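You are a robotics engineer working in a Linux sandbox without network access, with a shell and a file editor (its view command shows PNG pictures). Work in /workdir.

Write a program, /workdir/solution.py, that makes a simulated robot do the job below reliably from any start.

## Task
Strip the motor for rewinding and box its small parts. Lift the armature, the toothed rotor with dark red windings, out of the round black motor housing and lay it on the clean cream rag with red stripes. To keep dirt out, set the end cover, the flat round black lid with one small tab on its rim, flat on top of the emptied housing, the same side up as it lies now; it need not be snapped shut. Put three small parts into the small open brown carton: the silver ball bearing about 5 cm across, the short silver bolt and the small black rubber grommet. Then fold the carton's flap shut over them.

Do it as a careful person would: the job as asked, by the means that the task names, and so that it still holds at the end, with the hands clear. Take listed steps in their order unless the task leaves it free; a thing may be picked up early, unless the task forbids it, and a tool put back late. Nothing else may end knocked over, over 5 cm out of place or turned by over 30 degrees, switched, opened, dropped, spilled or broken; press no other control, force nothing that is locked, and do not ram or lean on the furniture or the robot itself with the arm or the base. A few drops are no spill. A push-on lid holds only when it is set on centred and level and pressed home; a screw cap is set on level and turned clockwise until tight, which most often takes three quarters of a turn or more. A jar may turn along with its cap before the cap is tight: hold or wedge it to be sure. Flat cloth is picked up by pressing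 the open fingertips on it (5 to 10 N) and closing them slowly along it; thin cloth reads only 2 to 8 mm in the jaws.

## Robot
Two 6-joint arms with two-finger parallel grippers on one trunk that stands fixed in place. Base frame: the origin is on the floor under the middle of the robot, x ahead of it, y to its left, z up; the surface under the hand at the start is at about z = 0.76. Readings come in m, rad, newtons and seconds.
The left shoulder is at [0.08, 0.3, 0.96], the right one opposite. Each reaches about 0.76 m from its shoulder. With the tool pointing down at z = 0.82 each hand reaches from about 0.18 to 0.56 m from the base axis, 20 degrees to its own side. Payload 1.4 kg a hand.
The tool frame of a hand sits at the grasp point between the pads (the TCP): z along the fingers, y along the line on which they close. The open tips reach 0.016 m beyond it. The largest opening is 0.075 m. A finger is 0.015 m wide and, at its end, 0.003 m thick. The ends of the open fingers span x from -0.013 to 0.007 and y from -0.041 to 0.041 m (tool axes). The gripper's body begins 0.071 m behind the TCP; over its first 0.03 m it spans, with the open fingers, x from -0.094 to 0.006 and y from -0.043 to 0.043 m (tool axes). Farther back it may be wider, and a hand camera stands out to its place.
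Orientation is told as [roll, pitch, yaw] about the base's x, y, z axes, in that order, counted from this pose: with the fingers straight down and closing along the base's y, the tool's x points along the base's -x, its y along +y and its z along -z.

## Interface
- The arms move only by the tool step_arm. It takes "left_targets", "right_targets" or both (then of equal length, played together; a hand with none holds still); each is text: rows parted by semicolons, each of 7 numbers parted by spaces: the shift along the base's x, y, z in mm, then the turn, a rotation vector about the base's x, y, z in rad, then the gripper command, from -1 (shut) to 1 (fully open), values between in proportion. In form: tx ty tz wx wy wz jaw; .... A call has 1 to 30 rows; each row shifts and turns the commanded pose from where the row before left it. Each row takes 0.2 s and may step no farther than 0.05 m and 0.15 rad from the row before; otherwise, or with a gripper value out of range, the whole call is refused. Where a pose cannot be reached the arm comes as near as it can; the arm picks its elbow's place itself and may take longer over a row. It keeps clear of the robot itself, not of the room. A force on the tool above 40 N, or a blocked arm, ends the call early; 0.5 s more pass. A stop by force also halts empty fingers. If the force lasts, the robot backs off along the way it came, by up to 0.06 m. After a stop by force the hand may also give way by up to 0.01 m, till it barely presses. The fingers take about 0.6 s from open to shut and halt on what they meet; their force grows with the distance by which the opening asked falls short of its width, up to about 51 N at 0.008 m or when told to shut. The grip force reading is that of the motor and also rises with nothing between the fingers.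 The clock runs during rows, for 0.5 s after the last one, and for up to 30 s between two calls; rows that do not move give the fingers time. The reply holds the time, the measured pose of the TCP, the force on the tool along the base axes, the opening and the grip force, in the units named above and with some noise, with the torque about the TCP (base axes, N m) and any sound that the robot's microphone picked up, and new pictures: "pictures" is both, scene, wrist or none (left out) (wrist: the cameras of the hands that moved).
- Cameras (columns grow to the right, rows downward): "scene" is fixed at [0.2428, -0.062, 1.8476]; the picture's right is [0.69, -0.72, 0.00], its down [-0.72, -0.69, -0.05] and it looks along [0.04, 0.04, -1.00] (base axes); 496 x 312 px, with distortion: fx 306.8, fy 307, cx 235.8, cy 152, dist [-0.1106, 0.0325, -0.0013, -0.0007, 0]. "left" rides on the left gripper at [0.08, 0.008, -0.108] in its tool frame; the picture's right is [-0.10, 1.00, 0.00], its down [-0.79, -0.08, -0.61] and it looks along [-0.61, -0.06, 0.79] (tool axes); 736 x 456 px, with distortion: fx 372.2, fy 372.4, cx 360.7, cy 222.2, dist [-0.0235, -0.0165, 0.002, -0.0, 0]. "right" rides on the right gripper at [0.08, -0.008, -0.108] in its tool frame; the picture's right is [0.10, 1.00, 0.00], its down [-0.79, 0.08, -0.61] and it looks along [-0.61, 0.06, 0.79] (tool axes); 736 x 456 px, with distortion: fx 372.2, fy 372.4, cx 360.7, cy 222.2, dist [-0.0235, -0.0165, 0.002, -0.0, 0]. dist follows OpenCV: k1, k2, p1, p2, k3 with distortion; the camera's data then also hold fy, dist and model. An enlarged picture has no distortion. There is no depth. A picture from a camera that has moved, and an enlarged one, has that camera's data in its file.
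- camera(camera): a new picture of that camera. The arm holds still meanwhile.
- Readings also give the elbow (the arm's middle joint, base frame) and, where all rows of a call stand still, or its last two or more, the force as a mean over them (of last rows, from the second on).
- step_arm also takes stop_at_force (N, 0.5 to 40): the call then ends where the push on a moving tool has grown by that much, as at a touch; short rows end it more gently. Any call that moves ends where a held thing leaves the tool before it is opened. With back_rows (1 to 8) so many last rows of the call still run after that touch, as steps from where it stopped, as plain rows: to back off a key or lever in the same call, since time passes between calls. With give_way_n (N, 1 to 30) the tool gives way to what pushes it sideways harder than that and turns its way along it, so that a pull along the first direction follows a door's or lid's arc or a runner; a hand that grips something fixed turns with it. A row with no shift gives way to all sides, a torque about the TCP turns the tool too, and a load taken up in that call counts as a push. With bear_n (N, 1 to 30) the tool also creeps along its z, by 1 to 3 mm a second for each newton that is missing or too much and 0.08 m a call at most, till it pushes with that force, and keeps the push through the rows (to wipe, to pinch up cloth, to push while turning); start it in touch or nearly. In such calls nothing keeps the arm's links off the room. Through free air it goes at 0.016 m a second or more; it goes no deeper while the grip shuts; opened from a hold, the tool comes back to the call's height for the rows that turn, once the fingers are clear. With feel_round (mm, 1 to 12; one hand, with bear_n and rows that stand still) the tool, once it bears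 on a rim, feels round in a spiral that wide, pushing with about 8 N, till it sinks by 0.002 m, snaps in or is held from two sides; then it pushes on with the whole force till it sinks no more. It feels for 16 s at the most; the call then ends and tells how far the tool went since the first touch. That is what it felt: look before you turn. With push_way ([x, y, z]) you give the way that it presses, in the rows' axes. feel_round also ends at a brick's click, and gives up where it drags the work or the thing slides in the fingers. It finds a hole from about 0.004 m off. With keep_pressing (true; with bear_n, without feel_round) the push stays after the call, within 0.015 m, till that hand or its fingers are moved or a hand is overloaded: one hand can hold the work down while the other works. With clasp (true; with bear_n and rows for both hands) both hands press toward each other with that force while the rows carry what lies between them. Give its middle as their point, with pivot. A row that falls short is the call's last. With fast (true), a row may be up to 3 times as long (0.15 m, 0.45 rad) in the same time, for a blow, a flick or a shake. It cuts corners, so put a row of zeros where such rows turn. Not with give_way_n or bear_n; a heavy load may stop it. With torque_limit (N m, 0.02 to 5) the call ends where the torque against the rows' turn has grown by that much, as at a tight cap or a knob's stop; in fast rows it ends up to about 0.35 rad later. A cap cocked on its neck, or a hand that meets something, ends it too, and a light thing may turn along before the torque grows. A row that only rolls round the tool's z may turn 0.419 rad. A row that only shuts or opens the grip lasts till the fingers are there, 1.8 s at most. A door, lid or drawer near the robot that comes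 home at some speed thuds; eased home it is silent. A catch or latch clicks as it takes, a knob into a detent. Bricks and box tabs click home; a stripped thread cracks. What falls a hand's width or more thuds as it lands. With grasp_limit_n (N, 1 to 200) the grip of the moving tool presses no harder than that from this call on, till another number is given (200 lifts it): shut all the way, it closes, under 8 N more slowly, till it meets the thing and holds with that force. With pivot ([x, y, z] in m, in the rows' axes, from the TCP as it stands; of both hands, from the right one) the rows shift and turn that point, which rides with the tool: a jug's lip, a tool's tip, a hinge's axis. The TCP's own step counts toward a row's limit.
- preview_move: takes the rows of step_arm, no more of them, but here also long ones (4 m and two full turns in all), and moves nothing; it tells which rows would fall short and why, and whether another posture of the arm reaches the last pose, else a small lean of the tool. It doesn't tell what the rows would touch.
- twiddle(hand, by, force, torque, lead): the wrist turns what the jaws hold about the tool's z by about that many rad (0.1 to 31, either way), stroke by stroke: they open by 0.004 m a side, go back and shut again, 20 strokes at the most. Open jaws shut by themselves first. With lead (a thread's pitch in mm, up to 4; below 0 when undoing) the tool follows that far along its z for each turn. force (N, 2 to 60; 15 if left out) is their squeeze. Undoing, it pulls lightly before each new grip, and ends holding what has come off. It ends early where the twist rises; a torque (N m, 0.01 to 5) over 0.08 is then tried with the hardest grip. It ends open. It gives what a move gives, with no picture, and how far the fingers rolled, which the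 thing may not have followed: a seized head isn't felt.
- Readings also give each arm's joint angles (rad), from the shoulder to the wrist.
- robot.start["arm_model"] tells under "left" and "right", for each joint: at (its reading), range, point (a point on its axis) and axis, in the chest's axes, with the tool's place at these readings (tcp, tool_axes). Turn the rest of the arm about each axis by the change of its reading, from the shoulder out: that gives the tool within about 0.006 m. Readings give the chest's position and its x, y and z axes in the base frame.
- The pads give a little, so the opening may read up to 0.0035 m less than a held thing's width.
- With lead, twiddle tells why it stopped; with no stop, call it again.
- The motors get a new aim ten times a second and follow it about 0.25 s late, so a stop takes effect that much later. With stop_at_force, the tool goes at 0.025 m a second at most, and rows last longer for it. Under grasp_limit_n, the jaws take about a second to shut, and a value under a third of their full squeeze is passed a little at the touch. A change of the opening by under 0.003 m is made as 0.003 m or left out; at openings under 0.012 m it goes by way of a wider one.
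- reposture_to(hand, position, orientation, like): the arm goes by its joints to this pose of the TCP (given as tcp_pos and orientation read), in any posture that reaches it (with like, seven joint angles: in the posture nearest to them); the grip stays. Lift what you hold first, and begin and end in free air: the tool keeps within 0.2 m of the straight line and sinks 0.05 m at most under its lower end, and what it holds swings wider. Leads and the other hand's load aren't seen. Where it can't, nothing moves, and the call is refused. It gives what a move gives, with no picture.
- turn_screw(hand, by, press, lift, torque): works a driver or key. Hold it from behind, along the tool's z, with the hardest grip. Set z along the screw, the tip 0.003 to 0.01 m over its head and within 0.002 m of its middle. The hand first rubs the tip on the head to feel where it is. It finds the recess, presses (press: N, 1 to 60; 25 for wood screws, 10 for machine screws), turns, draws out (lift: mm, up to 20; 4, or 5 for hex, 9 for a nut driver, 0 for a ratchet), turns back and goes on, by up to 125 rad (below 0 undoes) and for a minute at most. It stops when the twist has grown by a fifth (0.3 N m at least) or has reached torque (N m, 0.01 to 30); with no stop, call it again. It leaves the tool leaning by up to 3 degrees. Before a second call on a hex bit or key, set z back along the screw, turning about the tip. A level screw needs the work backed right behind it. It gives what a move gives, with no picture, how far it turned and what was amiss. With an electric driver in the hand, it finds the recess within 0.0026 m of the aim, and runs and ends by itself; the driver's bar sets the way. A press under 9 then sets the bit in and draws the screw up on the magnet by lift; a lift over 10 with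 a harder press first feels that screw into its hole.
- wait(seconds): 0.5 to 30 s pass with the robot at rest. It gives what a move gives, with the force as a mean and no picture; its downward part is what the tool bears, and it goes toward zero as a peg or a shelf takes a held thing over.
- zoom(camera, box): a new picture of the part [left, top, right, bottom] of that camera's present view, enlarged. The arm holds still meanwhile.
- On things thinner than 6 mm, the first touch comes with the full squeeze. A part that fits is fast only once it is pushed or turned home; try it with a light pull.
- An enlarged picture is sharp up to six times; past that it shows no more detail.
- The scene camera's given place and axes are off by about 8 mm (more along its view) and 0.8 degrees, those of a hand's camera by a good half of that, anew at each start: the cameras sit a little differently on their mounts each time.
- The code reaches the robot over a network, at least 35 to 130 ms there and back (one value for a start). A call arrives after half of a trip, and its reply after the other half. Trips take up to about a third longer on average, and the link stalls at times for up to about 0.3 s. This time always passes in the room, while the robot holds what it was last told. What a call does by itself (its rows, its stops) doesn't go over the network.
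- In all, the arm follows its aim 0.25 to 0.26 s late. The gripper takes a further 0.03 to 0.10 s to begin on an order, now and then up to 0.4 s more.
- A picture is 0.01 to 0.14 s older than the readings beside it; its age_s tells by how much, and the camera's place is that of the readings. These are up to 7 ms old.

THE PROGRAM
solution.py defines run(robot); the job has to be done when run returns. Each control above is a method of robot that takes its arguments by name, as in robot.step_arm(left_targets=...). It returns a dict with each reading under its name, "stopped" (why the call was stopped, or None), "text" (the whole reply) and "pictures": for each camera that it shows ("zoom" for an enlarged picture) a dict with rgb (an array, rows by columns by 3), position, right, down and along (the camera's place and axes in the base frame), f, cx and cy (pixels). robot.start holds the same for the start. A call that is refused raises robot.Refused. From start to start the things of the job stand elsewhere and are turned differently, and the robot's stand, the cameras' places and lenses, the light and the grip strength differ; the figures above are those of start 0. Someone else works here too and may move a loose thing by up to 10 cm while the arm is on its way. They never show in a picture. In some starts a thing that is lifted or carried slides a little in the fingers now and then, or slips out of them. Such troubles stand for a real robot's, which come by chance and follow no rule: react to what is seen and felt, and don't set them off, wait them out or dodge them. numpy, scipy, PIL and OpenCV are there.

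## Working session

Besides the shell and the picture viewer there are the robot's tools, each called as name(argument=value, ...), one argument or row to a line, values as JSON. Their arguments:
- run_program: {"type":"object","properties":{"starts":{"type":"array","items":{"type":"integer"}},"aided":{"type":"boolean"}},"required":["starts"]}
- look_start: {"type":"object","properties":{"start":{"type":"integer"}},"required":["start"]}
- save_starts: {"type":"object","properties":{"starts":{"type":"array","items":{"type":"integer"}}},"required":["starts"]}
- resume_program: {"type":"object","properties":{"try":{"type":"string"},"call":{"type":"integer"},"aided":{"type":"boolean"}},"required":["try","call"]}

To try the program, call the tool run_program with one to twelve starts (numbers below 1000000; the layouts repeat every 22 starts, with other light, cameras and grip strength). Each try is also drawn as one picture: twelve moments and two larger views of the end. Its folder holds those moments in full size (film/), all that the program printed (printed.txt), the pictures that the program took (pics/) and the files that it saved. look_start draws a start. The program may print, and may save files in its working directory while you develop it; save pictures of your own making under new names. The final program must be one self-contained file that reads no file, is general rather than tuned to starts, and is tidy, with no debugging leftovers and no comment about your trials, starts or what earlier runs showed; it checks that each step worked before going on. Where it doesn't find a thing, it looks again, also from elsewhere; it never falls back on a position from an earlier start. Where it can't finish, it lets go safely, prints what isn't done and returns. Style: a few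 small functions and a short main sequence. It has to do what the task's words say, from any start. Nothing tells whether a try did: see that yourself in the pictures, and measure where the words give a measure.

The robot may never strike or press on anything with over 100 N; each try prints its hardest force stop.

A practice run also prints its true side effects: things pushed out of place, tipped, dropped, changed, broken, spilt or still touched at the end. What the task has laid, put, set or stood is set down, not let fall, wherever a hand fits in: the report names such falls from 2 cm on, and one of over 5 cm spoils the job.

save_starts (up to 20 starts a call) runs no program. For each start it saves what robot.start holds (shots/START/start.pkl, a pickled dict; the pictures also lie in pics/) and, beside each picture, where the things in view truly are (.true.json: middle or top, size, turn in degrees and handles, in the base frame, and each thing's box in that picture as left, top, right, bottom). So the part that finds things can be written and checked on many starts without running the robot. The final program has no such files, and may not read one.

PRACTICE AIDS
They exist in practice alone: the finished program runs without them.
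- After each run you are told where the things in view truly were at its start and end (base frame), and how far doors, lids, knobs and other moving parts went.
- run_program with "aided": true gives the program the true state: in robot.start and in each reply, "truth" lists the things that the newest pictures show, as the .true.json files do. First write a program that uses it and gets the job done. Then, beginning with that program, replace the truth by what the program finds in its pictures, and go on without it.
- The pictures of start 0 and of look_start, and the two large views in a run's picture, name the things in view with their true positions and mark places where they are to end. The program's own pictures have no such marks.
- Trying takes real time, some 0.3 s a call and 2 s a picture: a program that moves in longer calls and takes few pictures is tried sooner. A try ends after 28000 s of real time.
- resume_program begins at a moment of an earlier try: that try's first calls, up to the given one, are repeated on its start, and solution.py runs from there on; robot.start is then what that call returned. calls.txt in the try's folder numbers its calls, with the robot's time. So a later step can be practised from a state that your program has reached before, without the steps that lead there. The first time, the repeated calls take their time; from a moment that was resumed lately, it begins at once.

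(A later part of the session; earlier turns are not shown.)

```bash
cd /workdir && cat src/a_geometry.py src/b_calibration.py
```

```text
"""Strip the motor and box its small parts."""
import heapq
from collections import namedtuple
from contextlib import suppress
from itertools import product

import cv2
import numpy as np
from scipy.optimize import least_squares
from scipy.spatial import cKDTree
from scipy.spatial.transform import Rotation

TABLE = 0.76
UP = np.array([0.0, 0.0, 1.0])
SIDES = {"left": 1, "right": -1}


class Trouble(Exception):
    """A step did not work out."""


# ---------------------------------------------------------------- geometry

def turn(vector):
    return cv2.Rodrigues(np.asarray(vector, float))[0]


def turn_between(a, b):
    return Rotation.from_matrix(b[:3, :3] @ a[:3, :3].T).as_rotvec()


def frame(rotation=np.eye(3), position=(0, 0, 0)):
    pose = np.eye(4)
    pose[:3, :3], pose[:3, 3] = rotation, position
    return pose


def apply(pose, points):
    return np.asarray(points) @ pose[:3, :3].T + pose[:3, 3]


def shifted(pose, shift):
    return frame(pose[:3, :3], pose[:3, 3] + shift)


def at_height(pose, z):
    return shifted(pose, UP * (z - pose[2, 3]))


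def back(pose, distance):
    return shifted(pose, -distance * pose[:3, 2])


def between(a, b, share):
    return frame(turn(share * turn_between(a, b)) @ a[:3, :3], a[:3, 3] + share * (b[:3, 3] - a[:3, 3]))


def apart(a, b):
    """Distance between two poses; a turn counts as the arc of a finger's length."""
    return max(np.linalg.norm(a[:3, 3] - b[:3, 3]), np.linalg.norm(turn_between(a, b)) / 12)


def gap(a, b):
    """Level distance between two points."""
    return np.hypot(*(a - b)[:2])


def heading(angle):
    return np.array([np.cos(angle), np.sin(angle), 0.0])


def turns(step, span=360, about=0.0):
    return about + np.radians(np.arange(-span / 2, span / 2, step))


def attitude(yaw, tilt=0.0, bank=0.0):
    """Fingers down, camera opposite to yaw; tilt swings the tips toward yaw, bank to its left."""
    return turn([0, 0, yaw]) @ turn([0, -tilt, 0]) @ turn([bank, 0, 0]) @ np.diag([-1.0, 1, -1])


# Joints: swivel, shoulder, elbow, wrist pitch, wrist yaw, roll.
UPPER, FORE, FORE_BEND, WRIST, OUTSET = 0.264, 0.2522, 0.2396, 0.074, 0.02
WRIST_TO_TCP = np.array([0.044, 0.0, 0.1665])
JOINT_LOW = np.array([-2.4, -1.3, 0.55, -1.4, -1.4, -1.98])
JOINT_HIGH = np.array([2.4, 1.95, 2.85, 1.43, 1.4, 1.98])


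def arm_base(side):
    return np.array([0.06, 0.3 * SIDES[side], 0.96])


def tool_pose(side, joints):
    swivel, shoulder, elbow, pitch, yaw, roll = joints
    angles = np.array([shoulder, shoulder + elbow - FORE_BEND, shoulder + elbow + pitch])
    links = np.array([UPPER, FORE, WRIST])
    plane = turn([0, 0, swivel])
    wrist = arm_base(side) + plane @ [OUTSET + links @ np.sin(angles), 0, links @ np.cos(angles)]
    rotation = plane @ turn([0, angles[2], 0]) @ turn([-yaw, 0, 0]) @ turn([0, 0, roll])
    return frame(rotation, wrist + rotation @ WRIST_TO_TCP)


def joints_for(side, pose, margin=-np.inf):
    """Joint angles for a tool pose, or for a pose near it that keeps this margin to the joints' limits."""
    low, high = JOINT_LOW + margin, JOINT_HIGH - margin
    wrist = pose[:3, 3] - pose[:3, :3] @ WRIST_TO_TCP - arm_base(side)
    swivel = np.arctan2(wrist[1], wrist[0])
    local = turn([0, 0, -swivel]) @ pose[:3, :3]
    total = np.arctan2(local[0, 2], local[2, 2]) % (2 * np.pi)
    out = np.hypot(*wrist[:2]) - OUTSET - WRIST * np.sin(total)
    rise = wrist[2] - WRIST * np.cos(total)
    bend = np.arccos(np.clip((out ** 2 + rise ** 2 - UPPER ** 2 - FORE ** 2) / (2 * UPPER * FORE), -1, 1))
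    bend = np.clip(bend + FORE_BEND, low[2], high[2]) - FORE_BEND
    shoulder = np.arctan2(out, rise) - np.arctan2(FORE * np.sin(bend), UPPER + FORE * np.cos(bend))
    elbow = bend + FORE_BEND
    across = np.array([np.cos(total), 0, -np.sin(total)]) @ local
    return np.clip([swivel, shoulder, elbow, total - shoulder - elbow,
                    np.arcsin(np.clip(local[1, 2], -1, 1)), np.arctan2(-across[1], across[0])], low, high)


def in_reach(side, pose, margin=0.05):
    return tool_pose(side, joints_for(side, pose, margin))


def lattice(*spans, step=4):
    """Points that fill a box; spans and step are in millimetres."""
    axes = [np.linspace(low, high, round((high - low) / step) + 1) for low, high in spans]
    return np.stack(np.meshgrid(*axes), -1).reshape(-1, 3) / 1000


def column(radius, low, high, x=0, step=4):
    points = lattice((-radius, radius), (-radius, radius), (low, high), step=step)
    return points[np.hypot(*points[:, :2].T) < (radius + step / 4) / 1000] + [x / 1000, 0, 0]


def finger_points(opening, side):
    """A finger is a fin that grows broader and thicker from its tip to the hand's body."""
    points = []
    for depth in np.arange(0, 75, 5):
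        breadth, thickness = np.interp(depth, [0, 49, 58, 67], [11, 59, 72, 101]), np.interp(depth, [0, 30, 74], [3, 7, 25])
        y = side * (500 * opening + thickness)
        points.append(lattice((7 - breadth, 7), (y, y), (16 - depth, 16 - depth), step=6))
        points.append(lattice((7, 7), (side * 500 * opening,) * 2, (16 - depth, 16 - depth)))
    return np.concatenate(points)


def hand_points(opening):
    """Points of the fingers, body, wrist and camera, in the tool frame."""
    camera = apply(frame(turn([0, -0.66, 0]), [0.08, 0, -0.108]), lattice((-24, 24), (-32, 32), (-26, 0), step=13))
    return np.concatenate([finger_points(opening, -1), finger_points(opening, 1), camera,
                           lattice((-94, 6), (-43, 43), (-101, -71), step=15), column(35, -200, -110, -44, 18)])


def gravity_levers(joints):
    """Rough share of its greatest gravity load that each joint bears."""
    _, shoulder, elbow, pitch, yaw, _ = joints
    total = shoulder + elbow + pitch
    hand = np.sin(total) * np.cos(yaw)
    fore = 0.75 * np.sin(shoulder + elbow - FORE_BEND) + 0.25 * hand
    return np.array([0, 0.6 * np.sin(shoulder) + 0.5 * fore, fore, hand, np.sin(yaw), 0])


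# ---------------------------------------------------------------- pictures

class View:
    """A picture with the pose of its camera."""

    def __init__(self, picture):
        self.rgb = picture["rgb"]
        axes = np.column_stack([picture["right"], picture["down"], picture["along"]])
        self.given = frame(Rotation.from_matrix(axes).as_matrix(), picture["position"])
        self.pose = self.given
        self.lens = np.array([[picture["f"], 0, picture["cx"]],
                              [0, picture.get("fy", picture["f"]), picture["cy"]], [0, 0, 1]])
        self.dist = np.array(picture.get("dist", np.zeros(5)), float)
        self.free = np.ones(self.rgb.shape[:2], np.uint8)

    def project(self, points):
        local = (np.asarray(points) - self.pose[:3, 3]) @ self.pose[:3, :3]
        depth = np.maximum(local[..., 2], 1e-4)
        x, y = local[..., 0] / depth, local[..., 1] / depth
        k1, k2, p1, p2, _ = self.dist
        r2 = np.minimum(x * x + y * y, 2.0)
        scale = 1 + k1 * r2 + k2 * r2 * r2
        u = x * scale + 2 * p1 * x * y * (r2 < 2) + p2 * (r2 + 2 * x * x) * (r2 < 2)
        v = y * scale + 2 * p2 * x * y * (r2 < 2) + p1 * (r2 + 2 * y * y) * (r2 < 2)
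        return np.stack([u, v], -1) * np.diag(self.lens)[:2] + self.lens[:2, 2]

    def rays(self, pixels):
        """Unit rays in the camera's own axes."""
        flat = cv2.undistortPoints(np.asarray(pixels, float).reshape(-1, 1, 2), self.lens, self.dist)[:, 0]
        rays = np.column_stack([flat, np.ones(len(flat))])
        return rays / np.linalg.norm(rays, axis=1, keepdims=True)

    def sample(self, points):
        """Colours at a 2-D array of points, and each one's weight (0 where it is not in sight)."""
        u, v = np.moveaxis(self.project(points).clip(-9, 9999).astype(np.float32), -1, 0)
        rows, columns = self.free.shape
        inset = np.minimum(np.minimum(u, columns - 1 - u), np.minimum(v, rows - 1 - v)).clip(0)
        colours = cv2.remap(self.rgb.astype(np.float32), u, v, cv2.INTER_LINEAR)
        return colours, inset * cv2.remap(self.free, u, v, cv2.INTER_NEAREST)


class Mosaic:
    """Enlarged parts of the scene camera's view, read like one picture."""

    def __init__(self, views, wood):
        self.views, self.pose, self.wood = views, views[0].pose, wood

    def sample(self, points):
        colours, weights = np.zeros(points.shape, np.float32), np.zeros(points.shape[:2], np.float32)
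        for view in self.views:
            colour, weight = view.sample(points)
            colours += colour * weight[..., None]
            weights += weight
        return colours / np.maximum(weights, 1e-6)[..., None], weights


def grid(centre, half, z, step):
    """Level lattice of points; rows run along x and columns along y."""
    half = np.broadcast_to(half, 2)
    x, y = (centre[i] + step * np.arange(-round(half[i] / step), round(half[i] / step) + 1) for i in (0, 1))
    return np.stack(np.broadcast_arrays(x[:, None], y[None], z), -1)


def blur(image, sigma):
    return cv2.GaussianBlur(image.astype(np.float32), (0, 0), sigma)


def peak(scores):
    """Best score and its place, to a fraction of a cell (None at the border)."""
    i, j = np.unravel_index(scores.argmax(), scores.shape)
    if not (0 < i < scores.shape[0] - 1 and 0 < j < scores.shape[1] - 1):
        return scores[i, j], None
    lines = scores[i - 1:i + 2, j], scores[i, j - 1:j + 2]
    return scores[i, j], np.array([i, j]) + [0.5 * (a - c) / min(a - 2 * b + c, -1e-9) for a, b, c in lines]


# ---------------------------------------------------------------- calibration

BENCH_MIDDLE, BENCH_HALF = np.array([0.5, 0.05, TABLE]), np.array([0.34, 0.62])
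FINGERTIPS = np.array([[0.006, -0.039, 0.015], [0.006, 0.039, 0.015]])


class Calibration:
    """What is truly off in the scene camera's pose and in each arm's joints and camera mount."""

    SPREAD = np.concatenate([[0.01] * 3, [0.008] * 3] + 2 * [
        [0.008, 0.012, 0.012, 0.05, 0.03, 0.04], [0.015] * 6, [0.005] * 3, [0.004] * 3])

    def __init__(self, picture):
        self.values = np.zeros(len(self.SPREAD))
        self.whole, self.wood = View(picture), None

    def part(self, side):
        return self.values[6:24] if side == "left" else self.values[24:]

    def scene(self, given):
        return frame(turn(self.values[:3]) @ given[:3, :3], given[:3, 3] + self.values[3:6])

    def joint_error(self, side, joints):
        return self.part(side)[:6] + self.part(side)[6:12] * gravity_levers(joints)

    def tool(self, side, read):
        joints = joints_for(side, read)
        return tool_pose(side, joints + self.joint_error(side, joints))

    def mount(self, side, read, given):
        """The hand camera's pose in the tool frame."""
        nominal, error = np.linalg.inv(read) @ given, self.part(side)[12:]
        return frame(turn(error[:3]) @ nominal[:3, :3], nominal[:3, 3] + error[3:])

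    def place(self, view):
        view.pose = self.tool(view.side, view.read) @ self.mount(view.side, view.read, view.given)
        return view

    def misfit(self, scene, views):
        """Millimetres by which the hand cameras' sight lines miss the matched spots of the table."""
        eye, parts = self.scene(scene), []
        for view in views:
            rays = view.scene_rays @ eye[:3, :3].T
            spots = eye[:3, 3] + rays * (TABLE - eye[2, 3]) / rays[:, 2:]
            parts.append(sight_gap(apply(np.linalg.inv(self.place(view).pose), spots), view.own_rays))
        return np.concatenate(parts)

    def fit(self, scene, views, tips):
        def residuals(scaled):
            self.values = scaled * self.SPREAD
            misfit = self.misfit(scene, views)
            parts = [scaled, np.sign(misfit) * np.sqrt(np.sqrt(1 + (misfit / 0.8) ** 2) - 1)]
            for side, (view, rays) in tips.items():
                mount = self.mount(side, view.read, view.given)
                parts.append(sight_gap(apply(np.linalg.inv(mount), FINGERTIPS), rays) / 0.2)
            return np.concatenate(parts)
        self.values = least_squares(residuals, self.values / self.SPREAD, max_nfev=40, ftol=1e-4).x * self.SPREAD
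        return np.median(np.abs(self.misfit(scene, views)))


def sight_gap(points, rays):
    return 1000 * (points - rays * points[:, 2:] / rays[:, 2:])[:, :2].ravel()


def grain(colours, weights):
    """Fine texture, freed of shading and contrast."""
    gray = np.log(colours.mean(2) + 8)
    band = blur(gray, 1) - blur(gray, 4)
    return band / (np.sqrt(blur(band ** 2, 5)) + 0.008) * cv2.erode((weights > 0).astype(np.uint8), np.ones((7, 7)))


def match_table(view, mosaic, chart, reach):
    """Pair a few spots of a hand picture with the same spots on the scene camera's chart of the table."""
    points, bare, chart_grain = chart
    step = points[1, 0, 0] - points[0, 0, 0]
    half, search = 16, int(reach / step)
    colours, weights = view.sample(points)
    weights = weights * (np.linalg.norm(points - view.pose[:3, 3], axis=2) < 0.48)
    texture, edge = grain(colours, weights), half + search
    seen = cv2.blur(((weights > 0) & (colours.mean(2) > 40)).astype(np.float32), (2 * half + 7,) * 2) > 0.93
    padded, own, found = np.pad(chart_grain, edge), [], []
    for i, j in np.argwhere((seen & bare)[half:-half:12, half:-half:12]) * 12 + half:
        scores = cv2.matchTemplate(padded[i:i + 2 * edge + 1, j:j + 2 * edge + 1],
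                                   texture[i - half:i + half + 1, j - half:j + half + 1], cv2.TM_CCOEFF_NORMED)
        score, place = peak(scores)
        if place is not None and score > 0.3:
            own.append(points[i, j, :2] / step)
            found.append(own[-1] + place - search)
    if len(own) < 20:
        return False
    warp, agree = cv2.findHomography(np.array(own), np.array(found), cv2.RANSAC, 1.2)
    if warp is None or agree.sum() < max(20, 0.25 * len(own)):
        return False
    own = np.array(own, np.float32)[agree.ravel() > 0]
    own = cv2.kmeans(own, 8, None, (cv2.TERM_CRITERIA_MAX_ITER, 10, 0), 1, cv2.KMEANS_PP_CENTERS)[2]
    found = cv2.perspectiveTransform(own[None], warp)[0]
    view.own_rays, view.scene_rays = (apply(np.linalg.inv(pose), np.column_stack([spots * step, [TABLE] * 8]))
                                      for pose, spots in ((view.pose, own), (mosaic.pose, found)))
    return True


def table_chart(mosaic, step, bare_only):
    """Points of the table, which of them to match, and their texture."""
    points = grid(BENCH_MIDDLE, BENCH_HALF, TABLE, step)
    colours, weights = mosaic.sample(points)
    tint = blur(colours, 0.002 / step) / mosaic.wood + 1e-3
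    bare = (tint.min(2) > 0.4) & (tint[..., 0] / tint[..., 2] < 1.17)
    return points, (blur(bare, 0.008 / step) > 0.97) | (not bare_only), grain(colours, weights)


def wood_colour(source):
    colours, weights = source.sample(grid(BENCH_MIDDLE, BENCH_HALF, TABLE, 0.004))
    seen = colours[weights > 0] if weights.any() else np.full((1, 3), 200.0)
    low, high = np.percentile(seen.sum(1), [60, 90])
    return np.median(seen[(seen.sum(1) >= low) & (seen.sum(1) <= high)], 0)


def hand_outline(views):
    """The hand is what stays dark in all its camera's pictures."""
    bright = np.percentile([view.rgb.mean(2) for view in views], 85, axis=0)
    return bright, bright < 0.5 * np.median(bright[:bright.shape[0] // 3])


def fingertip_rays(view, bright):
    pixels = []
    for u, v in view.project(apply(view.read, FINGERTIPS)):
        left, top = int(u) - 40, int(v) - 40
        window = cv2.resize(bright[top:top + 80, left:left + 80].astype(np.float32), None, fx=4, fy=4)
        dark = (window < np.percentile(window, [2, 60]).mean()).astype(np.uint8)
        _, labels, stats, _ = cv2.connectedComponentsWithStats(dark)
        rows, columns = np.nonzero(labels == 1 + stats[1:, cv2.CC_STAT_AREA].argmax())
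        pixels.append((np.array([columns[rows < rows.min() + 12].mean() + 0.5, rows.min()]) / 4 - 0.5) + [left, top])
    return view.rays(pixels)
```

```bash
cd /workdir && cat src/c_arms.py dev/log.py dev/mk.sh dev/rec.py
```

```text
# ---------------------------------------------------------------- arms

FULL_OPENING, CRUISE = 0.075, 0.945
FRICTION = np.array([0.003, 0.011, 0.005, 0.004, 0.003, 0.0035])
DEAD_BAND = 0.0012


def polar_pose(side, swivel, radius, z, yaw=0.0, tilt=0.0):
    """A pose by its bearing from the shoulder; angles are mirrored for the right arm."""
    swivel, yaw = swivel * SIDES[side], yaw * SIDES[side]
    return at_height(frame(attitude(swivel + yaw, tilt), arm_base(side) + radius * heading(swivel)), z)


def aloft(side, pose):
    """A pose above this one, from which the arm can swing over everything."""
    return in_reach(side, at_height(pose, max(pose[2, 3], CRUISE)))


def steps_for(a, b, step, angle):
    """Shares of the way from a to b, eased at both ends."""
    count = max(np.linalg.norm(b[:3, 3] - a[:3, 3]) / step, np.linalg.norm(turn_between(a, b)) / angle, 1e-3)
    shares = np.linspace(0, 1, int(np.ceil(1.25 * count)) + 1)[1:]
    return shares - 0.25 * np.sin(2 * np.pi * shares) / (2 * np.pi)


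def swing_path(side, start, goal, shares):
    """A move by the joints, but no lower than the straight way."""
    a, b = joints_for(side, start), joints_for(side, goal)
    poses = [tool_pose(side, a + share * (b - a)) for share in shares]
    return [at_height(pose, max(pose[2, 3], start[2, 3] + share * (goal[2, 3] - start[2, 3])))
            for pose, share in zip(poses, shares)]


class Arm:
    """One arm, moved by its true (calibrated) pose."""

    def __init__(self, robot, side, calibration):
        self.robot, self.side, self.calibration = robot, side, calibration
        self.reply, self.width, self.load = robot.start, FULL_OPENING, None
        self.take_stock()

    def take_stock(self):
        self.aim, self.goal = self.read(), self.pose()
        self.trim, self.way = np.zeros(6), np.zeros(6)

    def reading(self, name):
        return self.reply[f"{self.side}_{name}"]

    def read(self):
        rotation = Rotation.from_euler("xyz", self.reading("orientation")).as_matrix() @ attitude(0)
        return frame(rotation, self.reading("tcp_pos"))

    def pose(self):
        return self.calibration.tool(self.side, self.read())

    def aim_for(self, joints):
        """What to command for true joint angles: ahead by the friction, the way each joint is going."""
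        read = joints - self.calibration.joint_error(self.side, joints)
        read = joints - self.calibration.joint_error(self.side, read)
        return tool_pose(self.side, read + self.trim + self.way * FRICTION)

    def rows(self, aims, longest=0.049, widest=0.149):
        rows, jaw = [], np.clip(2 * self.width / FULL_OPENING - 1, -1, 1)
        for a, b in zip([self.aim, *aims], aims):
            shift, rotation = b[:3, 3] - a[:3, 3], turn_between(a, b)
            count = int(max(np.linalg.norm(shift) / longest, np.linalg.norm(rotation) / widest)) + 1
            rows += [" ".join(f"{number:.5f}" for number in [*shift * 1000 / count, *rotation / count, jaw])] * count
        return rows

    def play(self, aims, **options):
        rows, self.aim = self.rows(aims), aims[-1]
        for first in range(0, len(rows), 30):
            self.reply = self.robot.step_arm(**{f"{self.side}_targets": ";".join(rows[first:first + 30])}, **options)
            if self.reply["stopped"] or "out of reach" in self.reply["text"]:
                self.take_stock()
                raise Trouble(f"the {self.side} arm stopped: {self.reply['stopped'] or 'out of reach'}")

    def can_follow(self, poses):
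        """Ask the robot whether the arm gets there, and on along these poses, clear of the robot's body."""
        path = swing_path(self.side, self.goal, poses[0], [0.25, 0.5, 0.75]) + poses
        rows = self.rows([self.aim_for(joints_for(self.side, pose, 0)) for pose in path], 1, 2)
        return "fall short" not in self.robot.preview_move(**{f"{self.side}_targets": ";".join(rows)})["text"]

    def follow(self, poses):
        joints, aims = joints_for(self.side, self.pose()), []
        for pose in poses:
            wanted = joints_for(self.side, pose, 0)
            moves = np.abs(wanted - joints) > DEAD_BAND
            self.way, joints = np.where(moves, np.sign(wanted - joints), self.way), np.where(moves, wanted, joints)
            aims.append(self.aim_for(wanted))
        self.goal = in_reach(self.side, poses[-1], 0)
        self.play(aims)

    def line(self, goal, step=0.015):
        self.follow([between(self.goal, goal, share) for share in steps_for(self.goal, goal, step, 5 * step)])

    def swing(self, goal):
        self.follow(swing_path(self.side, self.goal, goal, steps_for(self.goal, goal, 0.035, 0.12)))

    def learn(self):
        """Take the present miss, in free air, into the trim; a small overshoot needs none."""
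        error = joints_for(self.side, self.goal) - joints_for(self.side, self.pose())
        short = 0.75 * error * (np.abs(error) > DEAD_BAND)
        beyond = error - np.clip(error, -0.005, 0.005)
        self.trim = np.clip(self.trim + np.where(error * self.way >= 0, short, beyond), -0.1, 0.1)

    def miss(self):
        return apart(self.pose(), self.goal)

    def settle(self, tolerance=0.002):
        for _ in range(4):
            if self.miss() > tolerance:
                self.learn()
                self.follow([self.goal])

    def ease(self, goal, short=0.015):
        """Come to rest just short of the goal, learn the miss there, and creep the rest."""
        distance = np.linalg.norm(goal[:3, 3] - self.goal[:3, 3])
        if distance > short + 0.004:
            self.line(between(goal, self.goal, short / distance), 0.012)
            self.settle()
        self.learn()
        self.line(goal, 0.004)

    def touch_down(self, goal):
        """Lower the load until something bears it, and leave its weight there."""
        self.ease(goal)
        for _ in range(5):
            self.line(shifted(self.goal, -0.005 * UP), 0.003)
            if self.pose()[2, 3] - self.goal[2, 3] > 0.005:
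                self.trim = np.zeros(6)
                self.follow([self.pose()])
                return True
        return False

    def jaws(self, width, **options):
        self.width = width
        self.play([self.aim] * 3, **options)
        return self.reading("opening")

    def let_go(self, width):
        self.load = None
        self.jaws(width)
        self.trim = np.zeros(6)

    def look(self):
        """A picture of the hand's camera, less what the fingers and their load hide."""
        self.play([self.aim], pictures="wrist")
        view = View(self.reply["pictures"][self.side])
        view.side, view.read = self.side, self.read()
        self.calibration.place(view)
        hiding = [finger_points(self.reading("opening"), side) for side in (-1, 1)]
        for points in hiding + ([self.load.points] if self.load else []):
            outline = cv2.convexHull(view.project(apply(self.pose(), points)).astype(np.int32))
            cv2.fillConvexPoly(view.free, outline, 0)
        view.free = cv2.erode(view.free, np.ones((9, 9)))
        view.wood = wood_colour(view)
        return view

    def withdraw(self):
        """Back out along the fingers, then rise."""
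        if self.goal[2, 3] < CRUISE - 0.01:
            self.line(back(self.goal, 0.07))
            self.line(aloft(self.side, self.goal))

    def park(self):
        """Wait out of the scene camera's way."""
        pose = polar_pose(self.side, 1.4, 0.3, 0.98, tilt=0.15)
        for _ in range(3):
            if apart(self.goal, pose) > 0.01:
                with suppress(Trouble):
                    self.withdraw()
                with suppress(Trouble):
                    self.swing(pose if self.goal[2, 3] > CRUISE - 0.04 else aloft(self.side, self.goal))


def survey(robot, calibration, middle=BENCH_MIDDLE, half=BENCH_HALF, magnify=4):
    """Enlarged scene pictures that cover a stretch of the table."""
    whole = calibration.whole
    whole.pose = calibration.scene(whole.given)
    size = np.array(whole.free.shape[::-1])
    pixels = np.concatenate([whole.project(grid(middle, half, z, 0.01)).reshape(-1, 2) for z in (TABLE, TABLE + 0.1)])
    pixels = pixels[((pixels > 0) & (pixels < size)).all(1)]
    if not len(pixels):
        return Mosaic([whole], calibration.wood)
    tile, low, high = size // magnify, pixels.min(0), pixels.max(0)
    counts = np.ceil((high - low - tile) / (0.85 * tile)).clip(0).astype(int) + 1
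    lefts, tops = (np.linspace(low[i], high[i] - tile[i], counts[i]) if counts[i] > 1
                   else [(low[i] + high[i] - tile[i]) / 2] for i in (0, 1))
    views = []
    for corner in (np.clip([left, top], 0, size - tile).astype(int) for left in lefts for top in tops):
        if ((pixels > corner + 0.05 * tile) & (pixels < corner + 0.95 * tile)).all(1).any():
            view = View(robot.zoom(camera="scene", box=[*map(int, corner), *map(int, corner + tile)])["pictures"]["zoom"])
            view.pose = whole.pose
            views.append(view)
    return Mosaic(views or [whole], calibration.wood)


SIGHTINGS = [(0.3, 0.30, 0.0, 0.0), (0.0, 0.40, -1.2, 0.1), (-0.7, 0.38, -1.2, 0.1), (-0.8, 0.32, 0.2, 0.3),
             (-0.6, 0.50, 0.0, 0.4), (-0.3, 0.27, 0.0, 0.0), (-0.4, 0.36, 1.3, 0.2), (-0.2, 0.42, 0.9, 0.1),
             (-0.05, 0.30, -0.5, 0.35)]


def look_around(arm):
    """Pictures of the table from all round the arm's reach."""
    views, arm.width = [], FULL_OPENING
    for swivel, radius, yaw, tilt in SIGHTINGS:
        arm.swing(polar_pose(arm.side, swivel, radius, 0.95, yaw, tilt))
        views.append(arm.look())
    arm.park()
    return views


def calibrate(robot, arms, calibration):
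    """Let each hand camera see the table from several poses and match that to the scene camera's view."""
    for arm in arms:
        arm.park()
    mosaic, views, tips = survey(robot, calibration), [], {}
    calibration.wood = mosaic.wood = wood_colour(mosaic)
    for arm in arms:
        own = look_around(arm)
        bright, outline = hand_outline(own)
        tips[arm.side] = own[0], fingertip_rays(own[0], bright)
        for view in own:
            view.free = 1 - cv2.dilate(outline.astype(np.uint8), np.ones((5, 5)))
        views += own
    for step, reach, bare_only in ((0.002, 0.07, False), (0.001, 0.006, True)):
        chart = table_chart(mosaic, step, bare_only)
        matched = [view for view in views if match_table(view, mosaic, chart, reach)]
        if min(sum(view.side == side for view in matched) for side in SIDES) < 4:
            raise Trouble("the hand cameras' pictures could not be matched to the table")
        calibration.fit(calibration.whole.given, matched, tips)
        for view in mosaic.views:
            view.pose = mosaic.pose = calibration.scene(calibration.whole.given)
        for view in views:
            calibration.place(view)
    for arm in arms:
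        arm.goal = calibration.tool(arm.side, arm.aim)
    return mosaic, views

# ---- development logging
import pickle, time, traceback
np.set_printoptions(precision=2, suppress=True, linewidth=200)
NAMES = dict(armature='motor armature', cover='motor end cover', housing='motor housing', bearing='old bearing', bolt='short bolt', grommet='rubber grommet', carton='small open carton', rag='clean cream rag', flap='carton flap')
TRUTH, RECORDS, G = {}, [], {}
_print = print
def say(*a):
    with open('log.txt', 'a') as f: _print('[%3d %4.0f]' % (G['spy'].n, G['spy'].clock), *a, file=f)
def print(*a): say('>>', *a); _print(*a)
class Spy:
    def __init__(s, r): s.r, s.n, s.clock = r, 0, 0
    def __getattr__(s, k):
        a = getattr(s.r, k)
        if k in ('start', 'Refused'): return a
        def f(**kw):
            s.n += 1; r = a(**kw); s.clock = r.get('clock', s.clock)
            for l in r['text'].split('\n'):
                if 'heard' in l or 'out of reach' in l or 'fall short' in l: say('   !', l[:150])
            if r.get('stopped'): say('   ! STOP', r['stopped'])
            if r.get('pictures'):
                for t in r.get('truth', []):
                    for n, full in NAMES.items():
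                        if t['name'] == full:
                            o = TRUTH.get(n); TRUTH[n] = t
                            key = lambda t: (np.array(t['centre']) * 1000).round().astype(int).tolist() + [t.get('yaw'), t.get('tilt'), t.get('now')]
                            if o and (np.linalg.norm(np.subtract(o['centre'], t['centre'])) > 0.0025 or abs(o.get('tilt', 0) - t.get('tilt', 0)) > 2 or abs(o.get('now', 0) - t.get('now', 0)) > 2):
                                say('   ~', n, key(o), '->', key(t))
                            elif o: TRUTH[n] = dict(t, centre=o['centre'], tilt=o.get('tilt', 0), now=o.get('now', 0), exact=t['centre'])
            return r
        return f
def peek():
    if 'truth' in G['spy'].r.start: G['spy'].camera(camera='scene')
def describe(source):
    vs = source.views if isinstance(source, Mosaic) else [source]
    return dict(wood=source.wood, views=[dict(sum=int(v.rgb.sum()), pose=v.pose, lens=v.lens, dist=v.dist, free=cv2.imencode('.png', v.free)[1]) for v in vs], mosaic=isinstance(source, Mosaic))
def wrap_finder(name, find):
    def f(source, middle, half):
        F = sorted(find(source, middle, half), key=lambda x: -x.score)
        RECORDS.append(dict(name=name, n=G['spy'].n, source=describe(source), middle=middle, half=half, found=[tuple(x) for x in F], truth={k: dict(v) for k, v in TRUTH.items()}))
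        scene = isinstance(source, Mosaic)
        if scene and name in G['bench'].boxed:
            if F and F[0].score > KINDS[name].least - 0.05: say('   boxed?', name, F[0])
        elif scene and (np.max(half) > 0.05 or not F or F[0].score < KINDS[name].least + 0.1):
            say('  ', 'scene' if scene else source.side, name, 'all' if np.max(half) > 0.05 else 'near', ['%.2f (%d,%d) %d' % (x.score, *(x.place - (middle if np.max(half) < 0.05 else 0))[:2] * 1000, np.degrees(x.yaw)) for x in F[:2]])
        return F
    return f
for _n in KINDS: KINDS[_n] = KINDS[_n]._replace(find=wrap_finder(_n, KINDS[_n].find))
def hook(owner, name, before=None, after=None):
    f = getattr(owner, name) if isinstance(owner, type) else globals()[name]
    def g(*a, **k):
        if before: before(*a, **k)
        r = f(*a, **k)
        if after: after(r, *a, **k)
        return r
    setattr(owner, name, g) if isinstance(owner, type) else globals().__setitem__(name, g)
def err(arm): return 'miss %s %s' % (((arm.pose() - arm.goal)[:3, 3] * 1000).round(1), np.degrees(turn_between(arm.goal, arm.pose())).round(1))
def wayd(w):
    if not w: return 'NONE'
    z = w.poses[0][:3, 2]; return '%s cost %.2f slope %.2f detail %s joints %s' % (w.side, w.cost, np.arccos(-z[2]), w.detail and round(float(w.detail), 3), joints_for(w.side, w.poses[0]))
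hook(Bench, '__init__', after=lambda r, b, robot: G.update(bench=b))
def _tracked(r, name, view, thing):
    RECORDS.append(dict(name='t_' + name, thing=tuple(thing), n=G['spy'].n, source=describe(view), middle=thing.place, half=0.018, found=[tuple(r)], truth={k: dict(v) for k, v in TRUTH.items()}))
    say('  ', view.side, name, '%.2f' % r.score, ((r.place - thing.place)[:2] * 1000).round().astype(int), int(np.degrees(r.yaw - thing.yaw)))
hook(None, 'track', after=_tracked)
def _cf(r, source, middle, half, yaws, fold):
    if not isinstance(source, Mosaic) and half == 0.04: _tracked(best(r), 'carton', source, G['bench'].things['carton'])
hook(None, 'carton_fits', after=_cf)
hook(Arm, 'touch_down', before=lambda arm, goal: peek(), after=lambda r, arm, goal: say('touch', r, ((arm.pose() - goal)[:3, 3] * 1000).round(1)))
hook(Bench, 'locate', after=lambda r, b, name, sources: (len(sources) > 1 or not r) and say('   locate', name, len(sources), r and b.things[name]))
hook(Bench, 'choose', after=lambda r, *a, **k: say('way', wayd(r)))
hook(Bench, 'check_flap', after=lambda r, b, s: say('fold', np.degrees(b.fold), b.things['carton'].score))
hook(Arm, 'jaws', after=lambda r, arm, w, **k: (say('jaws', w, '->', r, arm.reading('grip_force'), err(arm)), k and peek()))
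hook(Arm, 'let_go', before=lambda arm, w: arm.load and arm.load.name in PARTS and peek())
hook(None, 'pick_up', before=lambda b, n, w: say('PICK', n))
def _save(bench, done, act, attempts):
    index = [j[1] for j in JOB].index(done); say('== STEP', index, JOB[index][0])
    cal = bench.calibration
    st = dict(n=G['spy'].n, index=index, cal=dict(values=cal.values, wood=cal.wood, whole=cal.whole.__dict__), arms={s: {k: v for k, v in a.__dict__.items() if k not in ('robot', 'calibration', 'reply', 'load')} for s, a in bench.arms.items()},
              bench={k: v for k, v in bench.__dict__.items() if k not in ('robot', 'calibration', 'arms', 'things')}, things={k: tuple(v) for k, v in bench.things.items()}, truth=TRUTH)
    pickle.dump(st, open('ck_%d.pkl' % index, 'wb'))
hook(None, 'accomplish', before=_save)
RESUME = None
_run = run
def run(robot):
    G['spy'] = robot = Spy(robot); t0 = time.process_time()
    try:
        if RESUME is None: _run(robot)
        else:
            st = pickle.load(open('/workdir/runs/' + RESUME, 'rb')); robot.n = st['n']; TRUTH.update(st['truth'])
            cal = Calibration.__new__(Calibration); cal.__dict__.update(st['cal']); w = View.__new__(View); w.__dict__.update(cal.whole); cal.whole = w
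            b = Bench.__new__(Bench); b.__dict__.update(st['bench'], robot=robot, calibration=cal, arms={}, things={k: Found(*v) for k, v in st['things'].items()})
            for s, d in st['arms'].items():
                a = b.arms[s] = Arm.__new__(Arm); a.__dict__.update(d, robot=robot, calibration=cal, reply=robot.start, load=None)
            G['bench'] = b
            for _, *step in JOB[st['index']:]:
                if not accomplish(b, *step): print('Not done'); break
            else: print('The job is done.')
    except Exception:
        print(traceback.format_exc())
    pickle.dump(RECORDS, open('records.pkl', 'wb'))
    print('cpu %.0f' % (time.process_time() - t0))
#!/bin/bash
# mk.sh [resume checkpoint]   (CLEAN=1: no logging)
cd /workdir
if [ -n "$CLEAN" ]; then cat src/[a-z]_*.py > solution.py; else cat src/[a-z]_*.py dev/log.py > solution.py; fi
[ -n "$1" ] && echo "RESUME = '$1'" >> solution.py
python3 -c "import ast;ast.parse(open('solution.py').read())"
exec(open('/workdir/dev/off.py').read())
_IDX={}
def index(run):
    if run not in _IDX:
        p=f'/workdir/runs/{run}/index.pkl'
        try: _IDX[run]=pickle.load(open(p,'rb'))
        except FileNotFoundError:
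            _IDX[run]={int(np.array(Image.open(f).convert('RGB')).sum()):f for f in glob.glob(f'/workdir/runs/{run}/pics/*.png')}
            pickle.dump(_IDX[run],open(p,'wb'))
    return _IDX[run]
def source_of(run,d):
    vs=[]
    for x in d['views']:
        v=View.__new__(View); v.file=index(run)[x['sum']]; v.rgb=np.array(Image.open(v.file).convert('RGB'))
        v.pose,v.lens,v.dist,v.free=x['pose'],x['lens'],x['dist'],cv2.imdecode(x['free'],0); v.wood=d['wood']; vs.append(v)
    return Mosaic(vs,d['wood']) if d['mosaic'] else vs[0]
def records(run,name=None,scene=None):
    R=pickle.load(open(f'/workdir/runs/{run}/records.pkl','rb'))
    return [dict(r,run=run) for r in R if (name is None or r['name']==name) and (scene is None or r['source']['mosaic']==scene)]
def src_of(r): return source_of(r['run'],r['source'])
def patch(s,place,half=0.03,z=0.005,step=0.00025):
    c,w=s.sample(grid(place,half,TABLE+z,step)); return topview(np.clip(c/s.wood*190,0,255)*(0.4+0.6*(w>0))[...,None])
def tiles(ims,cols,p='/workdir/tmp/a.png'):
    ims=list(ims)
    while len(ims)%cols: ims.append(ims[0]*0)
    save(np.vstack([np.hstack(ims[i:i+cols]) for i in range(0,len(ims),cols)]),p)
```

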